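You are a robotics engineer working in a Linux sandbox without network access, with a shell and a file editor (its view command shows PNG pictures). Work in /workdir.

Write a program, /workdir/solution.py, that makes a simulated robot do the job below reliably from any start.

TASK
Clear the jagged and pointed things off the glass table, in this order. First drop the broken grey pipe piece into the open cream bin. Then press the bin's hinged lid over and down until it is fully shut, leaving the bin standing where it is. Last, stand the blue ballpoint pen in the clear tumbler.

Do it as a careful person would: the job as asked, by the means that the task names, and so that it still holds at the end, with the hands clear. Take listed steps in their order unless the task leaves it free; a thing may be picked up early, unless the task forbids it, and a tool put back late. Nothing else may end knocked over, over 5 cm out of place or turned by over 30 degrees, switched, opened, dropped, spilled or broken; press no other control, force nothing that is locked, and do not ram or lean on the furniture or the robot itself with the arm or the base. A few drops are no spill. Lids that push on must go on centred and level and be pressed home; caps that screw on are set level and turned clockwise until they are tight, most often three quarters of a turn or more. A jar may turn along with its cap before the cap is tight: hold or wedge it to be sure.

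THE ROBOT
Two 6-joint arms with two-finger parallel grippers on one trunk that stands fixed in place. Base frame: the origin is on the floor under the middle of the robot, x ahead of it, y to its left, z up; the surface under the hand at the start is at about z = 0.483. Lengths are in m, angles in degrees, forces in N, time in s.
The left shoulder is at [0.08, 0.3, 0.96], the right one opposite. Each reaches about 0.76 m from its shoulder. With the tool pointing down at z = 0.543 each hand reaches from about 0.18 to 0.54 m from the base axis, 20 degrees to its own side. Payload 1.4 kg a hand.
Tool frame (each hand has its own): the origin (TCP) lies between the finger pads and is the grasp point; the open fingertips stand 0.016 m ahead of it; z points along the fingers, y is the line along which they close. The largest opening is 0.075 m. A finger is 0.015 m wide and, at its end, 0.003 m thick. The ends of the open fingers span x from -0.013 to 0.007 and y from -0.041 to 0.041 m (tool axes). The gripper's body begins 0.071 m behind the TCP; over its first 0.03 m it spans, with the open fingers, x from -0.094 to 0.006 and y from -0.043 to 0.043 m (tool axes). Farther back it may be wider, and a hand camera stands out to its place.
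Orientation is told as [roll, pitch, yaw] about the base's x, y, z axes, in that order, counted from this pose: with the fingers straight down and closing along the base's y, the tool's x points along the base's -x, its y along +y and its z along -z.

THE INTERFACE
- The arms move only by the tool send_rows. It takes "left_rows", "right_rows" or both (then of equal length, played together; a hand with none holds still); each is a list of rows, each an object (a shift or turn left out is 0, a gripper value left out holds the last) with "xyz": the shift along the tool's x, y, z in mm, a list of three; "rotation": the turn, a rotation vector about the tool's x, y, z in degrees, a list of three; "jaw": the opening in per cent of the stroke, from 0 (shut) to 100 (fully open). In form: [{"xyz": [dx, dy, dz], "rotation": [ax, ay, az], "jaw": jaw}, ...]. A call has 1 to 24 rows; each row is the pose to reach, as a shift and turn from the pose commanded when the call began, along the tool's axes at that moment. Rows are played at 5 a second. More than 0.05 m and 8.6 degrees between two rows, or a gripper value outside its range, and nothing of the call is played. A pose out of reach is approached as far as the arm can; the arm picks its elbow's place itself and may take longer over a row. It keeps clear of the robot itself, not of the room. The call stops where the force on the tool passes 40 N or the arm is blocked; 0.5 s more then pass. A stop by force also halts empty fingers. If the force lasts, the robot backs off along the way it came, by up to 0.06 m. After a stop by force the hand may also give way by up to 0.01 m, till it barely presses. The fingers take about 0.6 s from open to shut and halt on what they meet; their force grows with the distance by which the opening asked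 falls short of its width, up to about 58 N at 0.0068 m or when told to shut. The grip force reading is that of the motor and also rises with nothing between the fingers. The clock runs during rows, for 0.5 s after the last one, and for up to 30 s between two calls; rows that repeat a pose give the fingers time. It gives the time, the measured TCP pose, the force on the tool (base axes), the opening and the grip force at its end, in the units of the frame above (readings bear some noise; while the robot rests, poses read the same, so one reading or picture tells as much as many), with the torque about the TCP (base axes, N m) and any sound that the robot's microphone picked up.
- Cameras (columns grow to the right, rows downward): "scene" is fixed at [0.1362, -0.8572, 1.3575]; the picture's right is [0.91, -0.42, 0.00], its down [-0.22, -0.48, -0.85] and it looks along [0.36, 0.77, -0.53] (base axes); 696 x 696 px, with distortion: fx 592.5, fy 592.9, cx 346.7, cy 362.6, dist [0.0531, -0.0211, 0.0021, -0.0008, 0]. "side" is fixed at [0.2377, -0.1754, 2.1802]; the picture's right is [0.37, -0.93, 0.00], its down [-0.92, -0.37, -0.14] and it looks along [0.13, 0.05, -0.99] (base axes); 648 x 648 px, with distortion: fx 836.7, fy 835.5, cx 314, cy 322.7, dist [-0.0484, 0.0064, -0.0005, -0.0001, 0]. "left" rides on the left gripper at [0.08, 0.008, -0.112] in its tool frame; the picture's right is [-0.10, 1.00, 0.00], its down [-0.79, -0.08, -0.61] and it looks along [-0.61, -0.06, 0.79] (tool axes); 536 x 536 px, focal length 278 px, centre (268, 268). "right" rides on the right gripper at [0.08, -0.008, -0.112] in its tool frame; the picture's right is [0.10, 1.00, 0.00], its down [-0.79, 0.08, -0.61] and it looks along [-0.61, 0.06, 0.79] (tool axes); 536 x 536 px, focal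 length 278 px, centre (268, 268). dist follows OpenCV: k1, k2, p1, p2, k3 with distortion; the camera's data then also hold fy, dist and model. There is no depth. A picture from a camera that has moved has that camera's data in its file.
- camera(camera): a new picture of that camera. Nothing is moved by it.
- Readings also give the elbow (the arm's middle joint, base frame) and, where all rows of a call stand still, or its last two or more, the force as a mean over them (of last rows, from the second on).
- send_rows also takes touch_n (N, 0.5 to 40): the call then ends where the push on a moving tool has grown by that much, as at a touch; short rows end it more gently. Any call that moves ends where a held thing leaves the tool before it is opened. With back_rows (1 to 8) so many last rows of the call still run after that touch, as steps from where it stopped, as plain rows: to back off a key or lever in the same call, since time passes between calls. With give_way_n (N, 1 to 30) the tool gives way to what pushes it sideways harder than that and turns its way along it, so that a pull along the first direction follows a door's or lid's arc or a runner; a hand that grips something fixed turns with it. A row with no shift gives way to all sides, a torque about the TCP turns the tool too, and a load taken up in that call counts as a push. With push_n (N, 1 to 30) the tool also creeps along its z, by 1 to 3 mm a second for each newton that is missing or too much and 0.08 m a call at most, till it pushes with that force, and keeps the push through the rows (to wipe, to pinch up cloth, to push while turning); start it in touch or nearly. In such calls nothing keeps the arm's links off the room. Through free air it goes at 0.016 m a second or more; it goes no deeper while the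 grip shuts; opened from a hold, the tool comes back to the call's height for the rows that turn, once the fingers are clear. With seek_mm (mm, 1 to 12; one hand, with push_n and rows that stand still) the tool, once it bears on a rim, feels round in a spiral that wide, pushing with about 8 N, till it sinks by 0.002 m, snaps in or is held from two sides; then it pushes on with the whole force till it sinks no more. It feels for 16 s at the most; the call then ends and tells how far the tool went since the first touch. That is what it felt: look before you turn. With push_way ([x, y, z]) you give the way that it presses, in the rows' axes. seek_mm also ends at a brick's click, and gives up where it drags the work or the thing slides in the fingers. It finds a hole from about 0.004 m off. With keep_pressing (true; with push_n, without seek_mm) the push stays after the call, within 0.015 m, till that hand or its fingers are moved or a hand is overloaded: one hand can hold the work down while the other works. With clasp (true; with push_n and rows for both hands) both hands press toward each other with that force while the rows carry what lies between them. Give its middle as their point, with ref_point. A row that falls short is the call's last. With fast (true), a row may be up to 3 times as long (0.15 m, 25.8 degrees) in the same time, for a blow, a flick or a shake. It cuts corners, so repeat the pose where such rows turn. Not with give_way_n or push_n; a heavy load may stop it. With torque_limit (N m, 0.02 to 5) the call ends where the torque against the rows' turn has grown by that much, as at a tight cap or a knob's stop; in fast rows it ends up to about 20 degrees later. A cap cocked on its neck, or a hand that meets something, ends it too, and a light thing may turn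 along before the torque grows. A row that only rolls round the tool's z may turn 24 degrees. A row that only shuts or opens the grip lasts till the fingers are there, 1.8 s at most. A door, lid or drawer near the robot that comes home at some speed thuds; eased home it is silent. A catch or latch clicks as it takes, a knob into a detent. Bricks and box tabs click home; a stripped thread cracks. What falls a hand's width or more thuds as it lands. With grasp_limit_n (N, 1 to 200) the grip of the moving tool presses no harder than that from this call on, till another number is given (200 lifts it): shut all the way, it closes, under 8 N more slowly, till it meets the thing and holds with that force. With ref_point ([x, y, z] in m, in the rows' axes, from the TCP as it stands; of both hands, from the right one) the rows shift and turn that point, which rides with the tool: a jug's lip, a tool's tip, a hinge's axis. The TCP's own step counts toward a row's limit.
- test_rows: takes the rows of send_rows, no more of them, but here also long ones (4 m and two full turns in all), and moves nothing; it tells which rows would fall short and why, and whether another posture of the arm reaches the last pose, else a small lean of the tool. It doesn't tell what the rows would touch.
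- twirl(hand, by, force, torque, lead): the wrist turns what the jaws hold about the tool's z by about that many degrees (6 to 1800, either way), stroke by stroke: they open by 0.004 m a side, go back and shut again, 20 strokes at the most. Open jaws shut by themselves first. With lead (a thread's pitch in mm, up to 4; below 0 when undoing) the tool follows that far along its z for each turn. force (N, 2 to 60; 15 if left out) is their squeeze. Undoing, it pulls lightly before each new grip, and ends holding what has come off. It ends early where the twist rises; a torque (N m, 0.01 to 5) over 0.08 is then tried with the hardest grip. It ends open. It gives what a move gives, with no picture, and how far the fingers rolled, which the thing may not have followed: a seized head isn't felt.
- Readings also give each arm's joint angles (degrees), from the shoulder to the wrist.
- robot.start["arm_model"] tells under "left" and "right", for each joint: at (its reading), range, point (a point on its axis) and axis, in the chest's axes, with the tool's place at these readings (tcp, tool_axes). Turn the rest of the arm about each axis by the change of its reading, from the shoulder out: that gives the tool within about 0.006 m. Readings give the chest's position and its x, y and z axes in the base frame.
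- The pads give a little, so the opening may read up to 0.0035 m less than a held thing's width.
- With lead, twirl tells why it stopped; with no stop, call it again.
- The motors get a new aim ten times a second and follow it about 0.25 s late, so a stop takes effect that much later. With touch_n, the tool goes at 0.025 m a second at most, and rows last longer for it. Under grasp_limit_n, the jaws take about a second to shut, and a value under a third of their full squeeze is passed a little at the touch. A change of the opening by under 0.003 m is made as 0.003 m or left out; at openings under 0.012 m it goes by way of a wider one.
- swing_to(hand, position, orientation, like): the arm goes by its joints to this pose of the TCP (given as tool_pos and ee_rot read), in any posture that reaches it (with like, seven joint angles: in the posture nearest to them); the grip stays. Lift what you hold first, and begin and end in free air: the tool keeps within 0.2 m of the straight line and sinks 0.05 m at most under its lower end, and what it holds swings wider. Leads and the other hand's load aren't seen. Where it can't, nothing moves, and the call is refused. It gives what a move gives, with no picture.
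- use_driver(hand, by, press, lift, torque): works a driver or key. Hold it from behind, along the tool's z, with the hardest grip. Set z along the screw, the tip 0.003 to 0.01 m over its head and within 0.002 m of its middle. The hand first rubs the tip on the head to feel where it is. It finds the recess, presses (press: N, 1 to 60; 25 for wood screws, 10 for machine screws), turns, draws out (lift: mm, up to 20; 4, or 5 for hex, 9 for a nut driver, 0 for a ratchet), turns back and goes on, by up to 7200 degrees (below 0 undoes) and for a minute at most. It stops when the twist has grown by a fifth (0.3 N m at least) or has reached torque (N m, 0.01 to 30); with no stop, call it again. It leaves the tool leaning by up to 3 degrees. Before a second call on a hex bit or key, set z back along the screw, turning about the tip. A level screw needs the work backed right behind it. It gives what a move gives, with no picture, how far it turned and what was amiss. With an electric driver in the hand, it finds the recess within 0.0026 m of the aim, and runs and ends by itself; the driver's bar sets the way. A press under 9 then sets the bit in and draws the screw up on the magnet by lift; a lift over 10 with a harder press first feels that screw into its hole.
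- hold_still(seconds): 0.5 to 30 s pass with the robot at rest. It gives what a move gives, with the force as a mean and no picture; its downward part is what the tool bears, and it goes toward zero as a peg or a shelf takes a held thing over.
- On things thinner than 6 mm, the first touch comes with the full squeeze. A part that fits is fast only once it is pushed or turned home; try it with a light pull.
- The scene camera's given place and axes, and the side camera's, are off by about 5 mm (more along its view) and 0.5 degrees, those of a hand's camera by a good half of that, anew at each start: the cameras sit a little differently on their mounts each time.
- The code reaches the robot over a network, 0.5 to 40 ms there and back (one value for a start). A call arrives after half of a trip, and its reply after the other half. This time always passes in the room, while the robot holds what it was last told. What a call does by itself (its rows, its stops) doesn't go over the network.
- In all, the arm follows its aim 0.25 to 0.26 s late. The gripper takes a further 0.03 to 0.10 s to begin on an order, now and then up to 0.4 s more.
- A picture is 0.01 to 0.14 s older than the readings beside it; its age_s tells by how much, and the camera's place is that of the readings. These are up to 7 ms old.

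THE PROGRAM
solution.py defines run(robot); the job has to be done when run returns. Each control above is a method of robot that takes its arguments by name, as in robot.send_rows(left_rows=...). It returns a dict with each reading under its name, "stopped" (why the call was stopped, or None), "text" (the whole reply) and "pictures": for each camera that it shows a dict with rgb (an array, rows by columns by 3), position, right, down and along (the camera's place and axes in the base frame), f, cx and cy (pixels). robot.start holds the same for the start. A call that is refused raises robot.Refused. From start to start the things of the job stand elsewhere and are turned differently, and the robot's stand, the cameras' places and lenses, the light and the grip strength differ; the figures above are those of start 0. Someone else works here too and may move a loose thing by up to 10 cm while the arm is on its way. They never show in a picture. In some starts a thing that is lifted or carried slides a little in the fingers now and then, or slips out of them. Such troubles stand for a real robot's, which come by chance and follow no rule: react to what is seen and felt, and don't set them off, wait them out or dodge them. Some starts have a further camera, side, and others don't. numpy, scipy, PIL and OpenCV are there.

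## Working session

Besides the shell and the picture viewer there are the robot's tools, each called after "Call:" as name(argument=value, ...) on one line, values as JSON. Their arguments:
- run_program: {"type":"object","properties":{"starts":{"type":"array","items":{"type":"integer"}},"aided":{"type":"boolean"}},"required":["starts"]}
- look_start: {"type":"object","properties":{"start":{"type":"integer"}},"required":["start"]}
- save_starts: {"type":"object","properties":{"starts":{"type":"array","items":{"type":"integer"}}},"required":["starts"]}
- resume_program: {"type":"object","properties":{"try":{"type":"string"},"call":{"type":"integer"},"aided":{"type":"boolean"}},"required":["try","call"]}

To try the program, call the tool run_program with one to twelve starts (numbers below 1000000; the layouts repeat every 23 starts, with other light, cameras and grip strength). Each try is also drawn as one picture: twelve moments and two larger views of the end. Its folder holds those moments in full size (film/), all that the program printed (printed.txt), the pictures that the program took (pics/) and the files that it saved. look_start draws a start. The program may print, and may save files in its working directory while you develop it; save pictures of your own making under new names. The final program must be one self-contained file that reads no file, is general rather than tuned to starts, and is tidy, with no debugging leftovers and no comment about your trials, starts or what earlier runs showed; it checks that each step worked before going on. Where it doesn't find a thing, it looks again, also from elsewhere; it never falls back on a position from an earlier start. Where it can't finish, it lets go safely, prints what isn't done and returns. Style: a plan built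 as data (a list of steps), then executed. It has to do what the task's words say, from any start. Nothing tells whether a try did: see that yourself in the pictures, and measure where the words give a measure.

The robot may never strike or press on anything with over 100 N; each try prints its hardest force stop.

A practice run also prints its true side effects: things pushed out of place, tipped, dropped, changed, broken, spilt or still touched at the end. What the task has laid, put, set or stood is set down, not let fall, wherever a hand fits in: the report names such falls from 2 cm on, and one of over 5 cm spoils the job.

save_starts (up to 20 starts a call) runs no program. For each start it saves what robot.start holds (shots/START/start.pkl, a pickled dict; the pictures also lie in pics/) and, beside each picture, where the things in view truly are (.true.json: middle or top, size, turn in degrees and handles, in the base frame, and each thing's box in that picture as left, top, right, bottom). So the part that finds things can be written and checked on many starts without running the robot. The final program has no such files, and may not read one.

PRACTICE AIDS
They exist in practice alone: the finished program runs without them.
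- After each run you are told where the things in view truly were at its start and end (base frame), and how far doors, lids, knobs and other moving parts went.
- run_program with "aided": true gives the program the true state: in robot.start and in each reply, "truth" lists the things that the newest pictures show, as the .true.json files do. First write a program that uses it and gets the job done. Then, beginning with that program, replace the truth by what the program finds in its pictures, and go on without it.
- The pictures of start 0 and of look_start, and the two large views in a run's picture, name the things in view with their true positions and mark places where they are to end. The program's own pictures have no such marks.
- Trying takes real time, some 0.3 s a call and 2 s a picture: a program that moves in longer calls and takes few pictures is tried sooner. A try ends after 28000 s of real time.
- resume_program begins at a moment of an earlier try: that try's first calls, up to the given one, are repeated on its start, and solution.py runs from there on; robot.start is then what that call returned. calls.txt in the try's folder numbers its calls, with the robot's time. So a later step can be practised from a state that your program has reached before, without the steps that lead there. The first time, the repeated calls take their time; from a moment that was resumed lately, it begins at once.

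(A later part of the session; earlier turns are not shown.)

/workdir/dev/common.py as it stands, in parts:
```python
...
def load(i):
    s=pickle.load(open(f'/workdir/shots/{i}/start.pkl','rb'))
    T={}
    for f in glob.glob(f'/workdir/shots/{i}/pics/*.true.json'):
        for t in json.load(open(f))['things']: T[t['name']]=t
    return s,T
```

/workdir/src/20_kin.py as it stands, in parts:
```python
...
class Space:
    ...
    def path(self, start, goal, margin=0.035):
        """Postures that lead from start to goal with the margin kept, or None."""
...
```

```bash
cd /workdir; cat src/50_shapes.py dev/bin_geo.py dev/vt.py dev/common.py dev/dbg.py dev/mont.py
```

```text
# ---------------------------------------------------------------- the things' shapes
# A shape gives, in its own frame and for an eye there, its outline (points and tangents)
# and its patches (a colour map, the weight that it has, and points).

LEVEL = Pose(np.zeros(3), np.eye(3))


def ring(radius, z, angles):
    out = heading(angles)
    return radius * out + z * UP, np.cross(UP, out)


def stroke(a, b, n):
    return np.linspace(a, b, 2 * n + 1)[1::2], np.tile(unit(np.subtract(b, a)), (n, 1))


def joined(parts):
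    return tuple(np.vstack(column) for column in zip(*parts))


def facing(eye, radius):
    """The bearing of the eye from an upright cylinder's axis, and half the angle of wall that it sees."""
    return bearing(eye), math.degrees(math.acos(min(1.0, radius / math.hypot(eye[0], eye[1]))))


def flanks(eye, low, high, n):
    """The two outlines of an upright cone between two (radius, height) pairs."""
    radius = low[0] + (high[0] - low[0]) * (eye[2] - low[1]) / (high[1] - low[1])
    toward, half = facing(eye, abs(radius))
    if half < 20:
        return []
    return [stroke(*(r * heading(toward + side * half) + z * UP for r, z in (low, high)), n) for side in (-1, 1)]


class Pipe:
    """An arch of pipe wall round the y axis; one broken end runs out into a spike."""
    radius, wall = 0.0338, 0.003
    blunt = np.array([(-38, -12), (3, -22), (52, -32), (105, -40), (135, -39.5), (178, -30), (218, -16)]) / [1, 1000]
    jagged = np.array([(-38, 43), (5, 117), (36.5, 35), (56, 28), (91, 21), (108, 23), (124, 19.5), (143, 22.5),
                       (173, 23.5), (218, 39)]) / [1, 1000]
    rest = Pose(0.021 * UP, np.eye(3))
    edge_weight, blur = 1.4, 0.0008

    def __init__(self):
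        loop = np.vstack([self.blunt[:1], self.jagged, self.blunt[::-1]])
        length = np.r_[0, np.cumsum(np.linalg.norm(np.diff(loop, axis=0) * [math.radians(self.radius), 1], axis=1))]
        marks = np.arange(0.002, length[-1], 0.004)
        angle, y = (np.interp([marks, marks + 1e-5], length, column) for column in loop.T)
        self.border, self.border_normal = self.surface(angle[0], y[0])
        self.border_tangent = unit(self.surface(angle[1], y[1])[0] - self.border)
        self.cut_normal = np.cross(self.border_tangent, self.border_normal)
        angle, y = (g.ravel() for g in np.meshgrid(np.arange(-25, 215, 15.0), np.arange(-0.035, 0.11, 0.01)))
        self.skin, self.skin_normal = (a[self.covers(angle, y, 0.005)] for a in self.surface(angle, y))

    def surface(self, angle, y):
        normal = heading(angle)[:, [0, 2, 1]]
        return self.radius * normal + np.outer(y, [0, 1, 0]), normal

    def covers(self, angle, y, inset=0.0):
        angle = (angle + 90) % 360 - 90
        return ((y > np.interp(angle, *self.blunt.T, left=1, right=1) + inset)
                & (y < np.interp(angle, *self.jagged.T) - inset * np.where(y > 0.04, 4, 1)))

    def shown(self, points, normals, eye):
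        ray = eye - points
        far = -2 * self.radius * dot(normals, ray) / (ray[:, 0] ** 2 + ray[:, 2] ** 2)
        exits = points + far[:, None] * ray
        through = far * np.linalg.norm(ray, axis=1) > 0.002
        return ~(through & self.covers(np.degrees(np.arctan2(exits[:, 2], exits[:, 0])), exits[:, 1], -0.001))

    def outline(self, eye):
        ray = eye - self.border
        inner = dot(self.cut_normal, ray) * dot(self.border_normal, ray) > 0
        points = self.border - self.wall * self.border_normal * inner[:, None]
        shown = self.shown(self.border, self.border_normal, eye)
        toward, half = facing(eye[[0, 2]], self.radius)
        y = np.tile(np.arange(-0.04, 0.11, 0.004), 2)
        angle = toward + np.repeat([-half, half], len(y) // 2)
        sides = self.surface(angle, y)[0][self.covers(angle, y)]
        return joined([(points[shown], self.border_tangent[shown]), (sides, np.tile([0, 1.0, 0], (len(sides), 1)))])

    def patches(self, eye):
        square_on = dot(self.skin_normal, unit(eye - self.skin))
        broad = np.argsort(-square_on + 10 * np.maximum(self.skin[:, 1] - 0.03, 0))[:24]
        return [('tinted', -1.0, self.skin[::2]), ('rough', -0.5, self.skin[broad])]


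class Pen:
    """A capped pen along the x axis, its point at the plus end."""
    half_length, cap_radius, barrel_radius = 0.07, 0.0047, 0.004
    rest = Pose(0.0047 * UP, np.eye(3))
    edge_weight, blur = 0.4, 0.0008

    @staticmethod
    def sideways(eye):
        return unit(np.cross([1.0, 0, 0], eye))

    def outline(self, eye):
        side = self.sideways(eye)

        def at(x, r):
            return np.array([x, 0, 0]) + r * side

        parts = [stroke(at(x, -0.004), at(x, 0.004), 4) for x in (-0.07, -0.061, -0.029, -0.012)]
        for s in (-1, 1):
            parts += [stroke(at(-0.066, s * self.cap_radius), at(-0.013, s * self.cap_radius), 12),
                      stroke(at(-0.011, s * self.barrel_radius), at(0.055, s * self.barrel_radius), 14),
                      stroke(at(0.056, s * self.barrel_radius), at(0.07, s * 0.001), 5)]
        return joined(parts)

    def patches(self, eye):
        def along(a, b, n, aside=0.0):
            return stroke([a, 0, 0], [b, 0, 0], n)[0] + aside * self.sideways(eye)

        around = np.vstack([along(-0.07, 0.07, 8, s * 0.014) for s in (-1, 1)] + [along(-0.085, -0.077, 2), along(-0.005, 0.02, 3)])
        return [('blue', 0.2, along(-0.069, -0.062, 2)), ('blue', 0.3, along(-0.027, -0.014, 4)),
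                ('pale', 0.12, along(-0.057, -0.033, 5)), ('blue', -0.3, along(-0.055, -0.035, 4)),
                ('lilac', 0.1, along(-0.008, 0.055, 8)), ('blue', -0.6, around)]


class Tumbler:
    """A clear glass that stands on its origin."""
    radius, foot_radius, height, floor = 0.039, 0.033, 0.092, 0.012
    rest = LEVEL
    edge_weight, blur = 1.4, 0.0012

    def outline(self, eye):
        toward, half = facing(eye, self.foot_radius)
        parts = [ring(self.radius - 0.001, self.height - 0.001, np.arange(0, 360, 4.5)),
                 ring(self.foot_radius - 0.003, self.floor, np.arange(0, 360, 15.0))]
        if half > 20:
            parts.append(ring(self.foot_radius, 0.001, toward + np.linspace(-half, half, 16)))
        return joined(parts + flanks(eye, (self.foot_radius, 0.0), (self.radius, self.height), 12))

    def patches(self, eye):
        return []


class Drum:
    """The bin's body: a cream wall with a dark rim and foot."""
    radius, height = 0.125, 0.345
    rest = LEVEL
    edge_weight, blur = 0.7, 0.0015

    def outline(self, eye):
        toward, half = facing(eye, self.radius)
        near = toward + np.linspace(-half, half, 24)
        parts = [ring(self.radius - 0.003, self.height, np.arange(0, 360, 5.0))]
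        if half > 20:
            parts += [ring(self.radius - 0.003, z, near) for z in (0.025, self.height - 0.013)]
        return joined(parts + flanks(eye, (self.radius - 0.003, 0.03), (self.radius - 0.003, self.height - 0.02), 20))

    def patches(self, eye):
        toward, half = facing(eye, self.radius)
        wall = np.vstack([ring(self.radius, z, toward + np.linspace(-0.8, 0.8, 7) * half)[0] for z in (0.07, 0.15, 0.23, 0.3)])
        mouth = np.vstack([ring(r, self.height, np.arange(0, 360, 30.0))[0] for r in (0.05, 0.1)])
        return [('pale', 0.25, wall), ('dark', 0.25, mouth), ('rough', -0.3, wall)]


class Lid:
    """The bin's lid, with its origin on the hinge, x toward its free edge and z out of its top."""
    radius, skirt, crown = 0.125, 0.012, 0.028
    middle = np.array([0.126, 0, 0])
    edge_weight, blur = 0.8, 0.002

    def outline(self, eye):
        angles = np.arange(0, 360, 4.0)
        points, tangents = ring(self.radius, 0.0, angles)
        skirt_seen = dot(heading(angles), eye - self.middle - points) > 0
        return points + self.middle + np.outer(skirt_seen == (eye[2] < 0), self.skirt * UP), tangents

    def patches(self, eye):
        face = self.middle + np.vstack([ring(r, 0.006, np.arange(0, 360, 20.0))[0] for r in (0.05, 0.1)])
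        return [('pale', 0.45, face), ('rough', -0.3, face)]


PIPE, PEN, TUMBLER, DRUM, LID = Pipe(), Pen(), Tumbler(), Drum(), Lid()


BIN_RADIUS, BIN_HEIGHT = 0.125, 0.345
LID_OPEN = 94.0

@dataclass
class Bin:
    centre: np.ndarray
    front: float
    lid: float = LID_OPEN

    @property
    def rim(self):
        return np.array([*self.centre, TABLE + BIN_HEIGHT])

    def lid_pose(self, angle):
        """The lid's frame: origin on the hinge, x toward its free edge, z out of its top."""
        ahead = heading(self.front)
        hinge = np.cross(UP, ahead)
        return Pose(self.rim - BIN_RADIUS * ahead + 0.004 * UP, turn(-angle * hinge) @ axes_from(hinge, UP))

    def body(self):
        ahead = heading(self.front)
        foot = np.array([*self.centre, TABLE])
        return [cylinder(foot + BIN_HEIGHT / 2 * UP, UP, BIN_RADIUS + 0.002, BIN_HEIGHT / 2 + 0.003),
                box(foot + 0.15 * ahead + 0.025 * UP, [0.032, 0.045, 0.025], axes_from(np.cross(UP, ahead), UP))]

    def cover(self, angle):
        lid = self.lid_pose(angle)
        return [cylinder(lid.place([0.126, 0, 0.014]), lid.R[:, 2], BIN_RADIUS + 0.003, 0.016),
                box(lid.place([0.26, 0, 0.003]), [0.018, 0.045, 0.008], lid.R)]

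    def solids(self):
        return self.body() + self.cover(self.lid)

import sys; sys.path.insert(0,'/workdir/dev')
from common import *; from mont import mont
import time
exec(''.join(open('/workdir/'+f).read() for f in ['src/10_head.py','dev/dbg.py','src/20_kin.py','src/30_arm.py','src/40_vision.py','src/50_shapes.py']))
np.set_printoptions(precision=3,suppress=True,linewidth=200)
def true_pose(name,T):
    if name=='pipe':
        t=T['broken pipe piece']; R=turn(t['yaw']*UP); return Pose(np.array([*t['centre'][:2],0.504])-R[:,1]*0.038,R)
    if name=='pen':
        t=T['ballpoint pen']; return Pose(np.array([*t['centre'][:2],0.4877]),turn(t['yaw']*UP))
    if name=='tum':
        t=T['tumbler']; return Pose(np.array([*t.get('top',t.get('centre'))[:2],TABLE]),np.eye(3))
    if name=='bin':
        t=T['pedal bin']; return Pose(np.array([*t['centre'][:2],TABLE]),turn((t['yaw']-90)*UP))
SH={'pipe':PIPE,'pen':PEN,'tum':TUMBLER,'bin':DRUM}
def draw(shape,view,s,sz=250,others=(),g=0.8):
    _,u,_=edge_pixels(shape,view,s.pose,s.eye); allu=np.vstack([u]+[edge_pixels(shape,view,o.pose,o.eye)[1] for o in others])
    lo,hi=np.maximum(allu.min(0),0),np.minimum(allu.max(0),view.size); c=(lo+hi)/2; h=max(hi-lo)/2+8; kk=sz/2/h
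    M=np.array([[kk,0,sz/2-kk*c[0]],[0,kk,sz/2-kk*c[1]]])
    im=cv2.warpAffine(view.rgb[...,::-1]*(0.6+0.4*view.clear[...,None]).astype('f'),M,(sz,sz),flags=cv2.INTER_CUBIC).astype(float)
    im=(255*np.clip(im/max(np.percentile(im,95),1),0,1)**g).astype(np.uint8).copy()
    for p in u: cv2.circle(im,tuple(int(round(a)) for a in M@np.r_[p,1]),1,(255,0,0),-1)
    for o in others:
        for p in edge_pixels(shape,view,o.pose,o.eye)[1]: cv2.circle(im,tuple(int(round(a)) for a in M@np.r_[p,1]),1,(0,0,255),-1)
    return im
def dyaw(a,b): return (bearing(a.R[:,0])-bearing(b.R[:,0])+180)%360-180
import pickle,json,glob,numpy as np
def load(i):
    s=pickle.load(open(f'/workdir/shots/{i}/start.pkl','rb'))
    T={}
    for f in glob.glob(f'/workdir/shots/{i}/pics/*.true.json'):
        for t in json.load(open(f))['things']: T[t['name']]=t
    return s,T
import pickle
LOG = []
def DBG(*a):
    print(*[np.round(x, 4) if isinstance(x, np.ndarray) else (round(x, 4) if isinstance(x, float) else x) for x in a])
def extra(r):
    skip = ('clock', 'left_', 'right_', 'chest', 'right joints', 'left joints')
    return [l for l in r['text'].split('\n') if not l.startswith(skip)], r['clock']
def truth(r): return {t['name']: t for t in r['truth']}
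import sys,cv2,numpy as np,os
def mont(ims,cols,sz,labels=None):
    out=[]
    for k,im in enumerate(ims):
        im=cv2.resize(im,(sz,sz) if isinstance(sz,int) else sz,interpolation=cv2.INTER_AREA if im.shape[1]>(sz if isinstance(sz,int) else sz[0]) else cv2.INTER_CUBIC)
        if labels: 
            cv2.putText(im,str(labels[k]),(4,18),0,0.6,(0,0,0),3);cv2.putText(im,str(labels[k]),(4,18),0,0.6,(0,255,255),1)
        out.append(im)
    while len(out)%cols: out.append(np.zeros_like(out[0]))
    return np.vstack([np.hstack(out[i:i+cols]) for i in range(0,len(out),cols)])
if __name__=='__main__':
    o=sys.argv[1];cols=int(sys.argv[2]);sz=int(sys.argv[3]);fs=sys.argv[4:]
    cv2.imwrite(o,mont([cv2.imread(f) for f in fs],cols,sz,['/'.join(f.split('/')[-3:]).replace('pics/','')[:-4] for f in fs]))
```

```bash
cd /workdir; cat dev/exp_lid.py dev/exp_view.py dev/mk.sh; ls runs; cat shots/0/pics/*scene.true.json | head -80
```

```text
def lid_poses(b,L,u,v,alpha,beta,roll,angles,depth=0.03):
    out=[]
    for th in angles:
        lp=b.lid_pose(th); away=np.sign(lp.R[:,1]@(lp.p-L.foot))
        tip=lp.place([u,-away*v,depth])
        al=np.radians(alpha);be=np.radians(beta)
        z=lp.R@np.array([np.cos(al)*np.sin(be),away*np.cos(al)*np.cos(be),-np.sin(al)])
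        out.append((tip,z))
    tips=np.array([o[0] for o in out]);z=np.array([o[1] for o in out])
    side=np.cross(UP,unit(tips-L.foot))
    R=axes_from(side,z)@turn([0,0,roll])
    return tips-FINGERTIP*z,R

def run(robot):
    T = truth(robot.start); t = T['pedal bin']
    b = Bin(np.array(t['centre'][:2]), t['yaw'] - 90)
    a = Arm(robot, 'right'); L = a.linkage
    a.grip(0)
    res=[]; angles=np.linspace(100,0,8)
    for u,v,al,be,ro in itertools.product([0.19],[0.0,0.04],[20,30,40,50,65],[-60,-45,-30,-15,0,30],[-90,-60,-30,0,30,60,90]):
        p,R=lid_poses(b,L,u,v,al,be,ro,angles); q=L.inverse(p,R)
        cl=[Space(L,b.body()+b.cover(th),hand_balls(0)[6:]).clearance(qq)[0] for th,qq in zip(angles,q)]
        res.append((round(min(min(cl),0.03)+0.0005*min(L.slack(q).min(),20),4),u,v,al,be,ro))
    best=max(res); print(best)
    p,R=lid_poses(b,L,*best[1:],[98],0.035)
    sp=Space(L,b.solids(),hand_balls(0)); q=L.inverse(p,R)[0]; print(q, sp.clearance(q))
    way=sp.path(a.posture,q); 
    a.follow(way)
    robot.camera(camera='scene')
    for th in range(96,-9,-8):
        p,R=lid_poses(b,L,*best[1:],[th,th-4])
        a.play([Pose(x,y) for x,y in zip(p,R)])
        r=robot.camera(camera='scene'); T.update(truth(r)); print(th-4,'lid',T['pedal bin lid']['now'],T['pedal bin lid']['pivot'],T['pedal bin lid']['axis'])
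    a.line(a.told.shifted(0.06*UP))
    r=robot.camera(camera='scene'); T.update(truth(r)); print('lid',T['pedal bin lid']['now'],T['pedal bin lid']['pivot'],T['pedal bin lid']['axis'])
def cam_mount(a):
    c = a.robot.start['pictures'][a.side]
    return a.pose.inverse() @ Pose(np.array(c['position']), np.stack([c['right'], c['down'], c['along']], 1))
def view_posture(a, sp, mount, target, az, el, dist):
    best = None
    d = -(heading(az) * math.cos(math.radians(el)) + UP * math.sin(math.radians(el)))
    for spin in range(0, 360, 10):
        for lift in (15, 25, 33):
            C = Pose(target - dist * d, axes_from(np.array([0.3, 1, 0.1]), d) @ turn([0, 0, spin]) @ turn([-lift, 0, 0]))
            q = a.linkage.postures([C @ mount.inverse()])[0]
            s = min(sp.clearance(q)[0], 0.04) + 0.0003 * min(a.linkage.slack(q), 20) - 0.00003 * abs(q[5])
            if best is None or s > best[0]: best = (s, q)
    return best
def run(robot):
    T = truth(robot.start); t = T['pedal bin']
    b = Bin(np.array(t['centre'][:2]), t['yaw'] - 90)
    R_, L_ = Arm(robot, 'right'), Arm(robot, 'left')
    mounts = {a.side: cam_mount(a) for a in (R_, L_)}
    tu = np.array(T['tumbler'].get('top', T['tumbler'].get('centre'))); tu[2] = 0.529
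    pc = np.array(T['broken pipe piece']['centre']); pen = np.array(T['ballpoint pen']['centre'])
    things = [cylinder(tu, UP, 0.04, 0.046), cylinder(pc, UP, 0.08, 0.028)]
    log = []
    for a, o, targets in ((R_, L_, [('pipe', pc, 0.19)]), (L_, R_, [('pipe', pc, 0.19), ('pen', pen, 0.17), ('tum', tu, 0.21)])):
        home = a.posture
        sp = Space(a.linkage, b.solids() + things + [o.solid()], a.shape())
        for name, target, dist in targets:
            n = 0
            for az, el in [(0, 89), (180, 50), (135, 45), (90, 45), (225, 45), (270, 45), (45, 55), (315, 55), (0, 60)]:
                s, q = view_posture(a, sp, mounts[a.side], target, az, el, dist)
                if s < 0.03 or (name != 'pipe' and n >= 3): continue
                way = sp.path(a.posture, q)
                if way is None: continue
                a.follow(way); n += 1
                r = robot.camera(camera=a.side); log.append((name, a.side, az, el, r['pictures'][a.side], truth(r)))
        a.follow(sp.path(a.posture, home))
    pickle.dump(log, open('log.pkl', 'wb'))
#!/bin/bash
# usage: mk.sh out parts...
out=$1; shift; cat "$@" > $out
003_start14
004_start1
005_start1
006_start8
{"time_s": 0.0, "things": [{"name": "broken pipe piece", "centre": [0.272, -0.232, 0.51], "size": [0.068, 0.16, 0.055], "yaw": -170.0, "tilt": 0, "foot_top_z": [0.483, 0.538], "box": [220, 554, 273, 654]}, {"name": "pedal bin lid", "centre": [0.578, -0.12, 0.957], "handles": [[0.577, -0.122, 1.093]], "moves": "turns", "axis": [-0.97, 0.25, 0.0], "pivot": [0.572, -0.142, 0.832], "now": 94.0, "shut_open": [0.0, 94.0], "box": [324, 201, 481, 363]}, {"name": "ballpoint pen", "centre": [0.472, 0.025, 0.488], "size": [0.14, 0.012, 0.01], "yaw": -113.0, "tilt": 7, "foot_top_z": [0.481, 0.494], "box": [308, 453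, 315, 501]}, {"name": "tumbler", "top": [0.372, 0.001, 0.495], "size": [0.049, 0.049], "yaw": 95.0}, {"name": "pedal bin", "centre": [0.541, -0.263, 0.656], "size": [0.25, 0.25, 0.345], "yaw": -14.0, "tilt": 0, "foot_top_z": [0.483, 0.828], "box": [338, 361, 509, 633]}, {"name": "mobile phone", "centre": [0.564, 0.383, 0.584], "size": [0.069, 0.14, 0.008], "yaw": 160.0, "tilt": 0, "foot_top_z": [0.58, 0.588], "box": [277, 335, 306, 365]}, {"name": "pedal", "centre": [0.504, -0.408, 0.522], "handles": [[0.503, -0.411, 0.527]], "moves": "turns", "axis": [0.97, -0.25, 0.0], "pivot": [0.564, -0.171, 0.519], "now": -0.0, "shut_open": [0.0, 6.0], "box": [404, 613, 469, 653]}]}
```

View /workdir/start0/pics/000_scene.png

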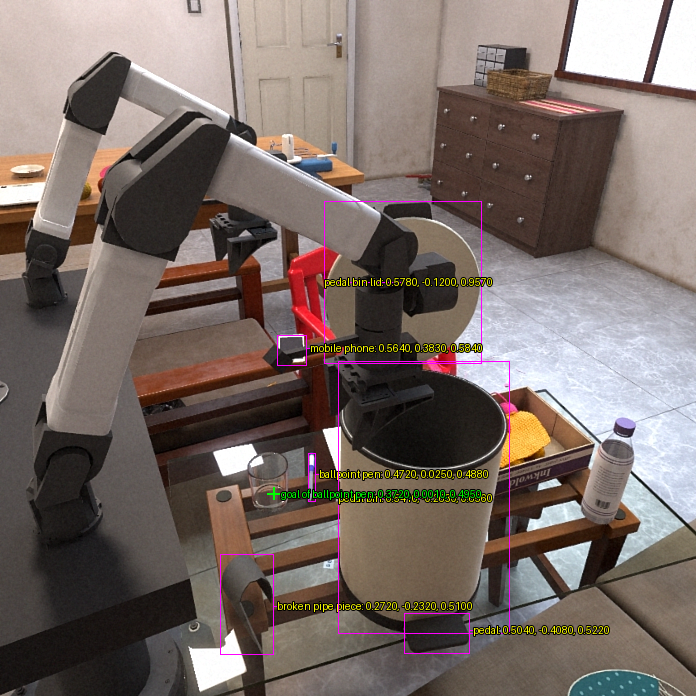

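```bash
cd /workdir; ls shots/1 shots/1/pics; rm -f dev/m?.jpg; python dev/mont.py dev/m1.jpg 3 460 shots/1/pics/*scene.png shots/1/pics/*side.png shots/1/pics/*right.png shots/5/pics/*scene.png shots/5/pics/*side.png shots/5/pics/*left.png
```

```text
shots/1:
pics
start.pkl

shots/1/pics:
000_left.json
000_left.png
000_left.true.json
000_right.json
000_right.png
000_right.true.json
000_scene.json
000_scene.png
000_scene.true.json
000_side.json
000_side.png
000_side.true.json
```

View /workdir/dev/m1.jpg

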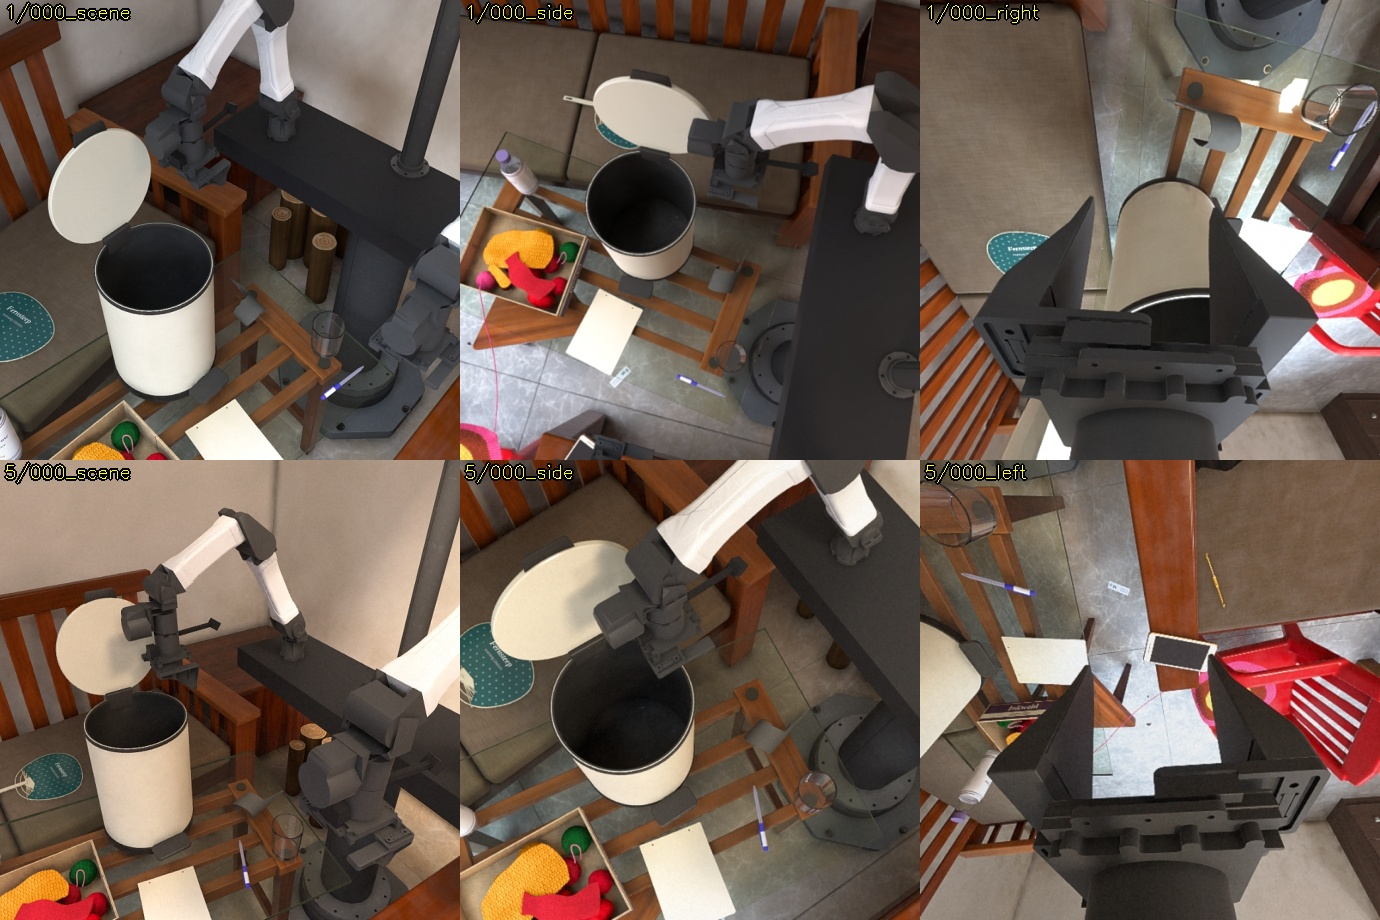

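Call:
save_starts(starts=[100,101,102,103,104,105,106,107,108,109,110,111,112,113,114,115,116,117,118,119])

```text
shots/100: start.pkl, pics/000_scene.true.json, pics/000_right.true.json, pics/000_left.true.json, pics/000_side.true.json
shots/101: start.pkl, pics/000_scene.true.json, pics/000_right.true.json, pics/000_left.true.json, pics/000_side.true.json
shots/102: start.pkl, pics/000_scene.true.json, pics/000_right.true.json, pics/000_left.true.json, pics/000_side.true.json
shots/103: start.pkl, pics/000_scene.true.json, pics/000_right.true.json, pics/000_left.true.json, pics/000_side.true.json
shots/104: start.pkl, pics/000_scene.true.json, pics/000_right.true.json, pics/000_left.true.json, pics/000_side.true.json
shots/105: start.pkl, pics/000_scene.true.json, pics/000_right.true.json, pics/000_left.true.json, pics/000_side.true.json
shots/106: start.pkl, pics/000_scene.true.json, pics/000_right.true.json, pics/000_left.true.json, pics/000_side.true.json
shots/107: start.pkl, pics/000_scene.true.json, pics/000_right.true.json, pics/000_left.true.json, pics/000_side.true.json
shots/108: start.pkl, pics/000_scene.true.json, pics/000_right.true.json, pics/000_left.true.json, pics/000_side.true.json
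shots/109: start.pkl, pics/000_scene.true.json, pics/000_right.true.json, pics/000_left.true.json, pics/000_side.true.json
shots/110: start.pkl, pics/000_scene.true.json, pics/000_right.true.json, pics/000_left.true.json, pics/000_side.true.json
shots/111: start.pkl, pics/000_scene.true.json, pics/000_right.true.json, pics/000_left.true.json, pics/000_side.true.json
shots/112: start.pkl, pics/000_scene.true.json, pics/000_right.true.json, pics/000_left.true.json, pics/000_side.true.json
shots/113: start.pkl, pics/000_scene.true.json, pics/000_right.true.json, pics/000_left.true.json, pics/000_side.true.json
shots/114: start.pkl, pics/000_scene.true.json, pics/000_right.true.json, pics/000_left.true.json, pics/000_side.true.json
shots/115: start.pkl, pics/000_scene.true.json, pics/000_right.true.json, pics/000_left.true.json, pics/000_side.true.json
shots/116: start.pkl, pics/000_scene.true.json, pics/000_right.true.json, pics/000_left.true.json, pics/000_side.true.json
shots/117: start.pkl, pics/000_scene.true.json, pics/000_right.true.json, pics/000_left.true.json, pics/000_side.true.json
shots/118: start.pkl, pics/000_scene.true.json, pics/000_right.true.json, pics/000_left.true.json, pics/000_side.true.json
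shots/119: start.pkl, pics/000_scene.true.json, pics/000_right.true.json, pics/000_left.true.json, pics/000_side.true.json
```

Call:
save_starts(starts=[120,121,122,223,324,425,526,627,728,829,930,1031,2032,3033,4034,5035,6036,7037,8038,9039])

```text
shots/120: start.pkl, pics/000_scene.true.json, pics/000_right.true.json, pics/000_left.true.json, pics/000_side.true.json
shots/121: start.pkl, pics/000_scene.true.json, pics/000_right.true.json, pics/000_left.true.json, pics/000_side.true.json
shots/122: start.pkl, pics/000_scene.true.json, pics/000_right.true.json, pics/000_left.true.json, pics/000_side.true.json
shots/223: start.pkl, pics/000_scene.true.json, pics/000_right.true.json, pics/000_left.true.json, pics/000_side.true.json
shots/324: start.pkl, pics/000_scene.true.json, pics/000_right.true.json, pics/000_left.true.json, pics/000_side.true.json
shots/425: start.pkl, pics/000_scene.true.json, pics/000_right.true.json, pics/000_left.true.json, pics/000_side.true.json
shots/526: start.pkl, pics/000_scene.true.json, pics/000_right.true.json, pics/000_left.true.json, pics/000_side.true.json
shots/627: start.pkl, pics/000_scene.true.json, pics/000_right.true.json, pics/000_left.true.json, pics/000_side.true.json
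shots/728: start.pkl, pics/000_scene.true.json, pics/000_right.true.json, pics/000_left.true.json, pics/000_side.true.json
shots/829: start.pkl, pics/000_scene.true.json, pics/000_right.true.json, pics/000_left.true.json, pics/000_side.true.json
shots/930: start.pkl, pics/000_scene.true.json, pics/000_right.true.json, pics/000_left.true.json, pics/000_side.true.json
shots/1031: start.pkl, pics/000_scene.true.json, pics/000_right.true.json, pics/000_left.true.json, pics/000_side.true.json
shots/2032: start.pkl, pics/000_scene.true.json, pics/000_right.true.json, pics/000_left.true.json, pics/000_side.true.json
shots/3033: start.pkl, pics/000_scene.true.json, pics/000_right.true.json, pics/000_left.true.json, pics/000_side.true.json
shots/4034: start.pkl, pics/000_scene.true.json, pics/000_right.true.json, pics/000_left.true.json, pics/000_side.true.json
shots/5035: start.pkl, pics/000_scene.true.json, pics/000_right.true.json, pics/000_left.true.json, pics/000_side.true.json
shots/6036: start.pkl, pics/000_scene.true.json, pics/000_right.true.json, pics/000_left.true.json, pics/000_side.true.json
shots/7037: start.pkl, pics/000_scene.true.json, pics/000_right.true.json, pics/000_left.true.json, pics/000_side.true.json
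shots/8038: start.pkl, pics/000_scene.true.json, pics/000_right.true.json, pics/000_left.true.json, pics/000_side.true.json
shots/9039: start.pkl, pics/000_scene.true.json, pics/000_right.true.json, pics/000_left.true.json, pics/000_side.true.json
```

```bash
cd /workdir; cat > /tmp/t1.py <<'EOF'
import sys; sys.path.insert(0,'/workdir/dev')
from common import *
import os
ids=sorted(int(d) for d in os.listdir('shots'))
for lay in [0,1,8,9]:
  for i in ids:
    if i%23!=lay: continue
    s,T=load(i)
    print(i,i%23,[ (n[:6],T[n].get('centre',T[n].get('top'))[:2],T[n]['yaw']) for n in ['broken pipe piece','ballpoint pen','tumbler','pedal bin'] if n in T], np.round(s['pictures']['scene']['position'],2), np.round(s['pictures']['side']['position'],2), s['right_tool_pos'], s['pictures']['right']['f'], s['pictures']['right']['rgb'].shape)
EOF
python /tmp/t1.py
```

```text
0 0 [('broken', [0.272, -0.232], -170.0), ('ballpo', [0.472, 0.025], -113.0), ('tumble', [0.372, 0.001], 95.0), ('pedal ', [0.541, -0.263], -14.0)] [ 0.14 -0.86  1.36] [ 0.24 -0.18  2.18] [0.3968, -0.2993, 0.8845] 278.2 (536, 536, 3)
115 0 [('broken', [0.272, -0.232], -170.0), ('ballpo', [0.472, 0.025], -113.0), ('tumble', [0.372, 0.001], 95.0), ('pedal ', [0.541, -0.263], -14.0)] [1.38 0.59 2.07] [ 0.45 -0.01  2.19] [0.3972, -0.3011, 0.8844] 278.2 (536, 536, 3)
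9039 0 [('broken', [0.272, -0.232], -170.0), ('ballpo', [0.472, 0.025], -113.0), ('tumble', [0.372, 0.001], 95.0), ('pedal ', [0.541, -0.263], -14.0)] [ 0.89 -0.1   1.66] [0.44 0.31 1.77] [0.3973, -0.2997, 0.8841] 278.2 (536, 536, 3)
1 1 [('broken', [0.314, -0.198], 172.0), ('ballpo', [0.311, 0.13], 172.0), ('tumble', [0.259, 0.038], 138.0), ('pedal ', [0.55, -0.23], 180.0)] [1.07 0.46 1.82] [0.38 0.07 1.82] [0.3086, -0.3016, 0.885] 278.2 (536, 536, 3)
116 1 [('broken', [0.314, -0.198], 172.0), ('ballpo', [0.311, 0.13], 172.0), ('tumble', [0.259, 0.038], 138.0), ('pedal ', [0.55, -0.23], 180.0)] [0.87 0.19 1.62] [0.12 0.14 1.78] [0.3085, -0.3015, 0.8851] 278.2 (536, 536, 3)
829 1 [('broken', [0.314, -0.198], 172.0), ('ballpo', [0.311, 0.13], 172.0), ('tumble', [0.259, 0.038], 138.0), ('pedal ', [0.55, -0.23], 180.0)] [0.86 0.4  1.53] [0.17 0.21 1.78] [0.3063, -0.2997, 0.883] 278.2 (536, 536, 3)
8 8 [('broken', [0.287, -0.087], 135.0), ('ballpo', [0.477, -0.044], -59.0), ('tumble', [0.331, 0.091], 134.0), ('pedal ', [0.55, -0.28], 180.0)] [0.99 0.45 1.34] [0.43 0.07 1.81] [0.3935, -0.3026, 0.8848] 278.2 (536, 536, 3)
100 8 [('broken', [0.287, -0.087], 135.0), ('ballpo', [0.477, -0.044], -59.0), ('tumble', [0.331, 0.091], 134.0), ('pedal ', [0.55, -0.28], 180.0)] [0.79 0.45 1.54] [0.28 0.15 1.79] [0.3935, -0.3026, 0.8846] 278.2 (536, 536, 3)
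2032 8 [('broken', [0.287, -0.087], 135.0), ('ballpo', [0.477, -0.044], -59.0), ('tumble', [0.331, 0.091], 134.0), ('pedal ', [0.55, -0.28], 180.0)] [0.86 0.49 1.45] [0.22 0.28 2.12] [0.3949, -0.2998, 0.8846] 278.2 (536, 536, 3)
9 9 [('broken', [0.329, -0.123], 96.0), ('ballpo', [0.437, 0.046], -93.0), ('tumble', [0.36, 0.008], -89.0), ('pedal ', [0.55, -0.23], 180.0)] [1.13 0.34 1.83] [0.53 0.12 1.77] [0.3056, -0.3004, 0.8846] 278.2 (536, 536, 3)
101 9 [('broken', [0.329, -0.123], 96.0), ('ballpo', [0.437, 0.046], -93.0), ('tumble', [0.36, 0.008], -89.0), ('pedal ', [0.55, -0.23], 180.0)] [1.14 0.2  1.33] [0.2  0.28 1.73] [0.3058, -0.302, 0.8844] 278.2 (536, 536, 3)
4034 9 [('broken', [0.329, -0.123], 96.0), ('ballpo', [0.437, 0.046], -93.0), ('tumble', [0.36, 0.008], -89.0), ('pedal ', [0.55, -0.23], 180.0)] [1.02 0.31 1.44] [0.24 0.18 1.77] [0.3056, -0.3021, 0.8844] 278.2 (536, 536, 3)
```

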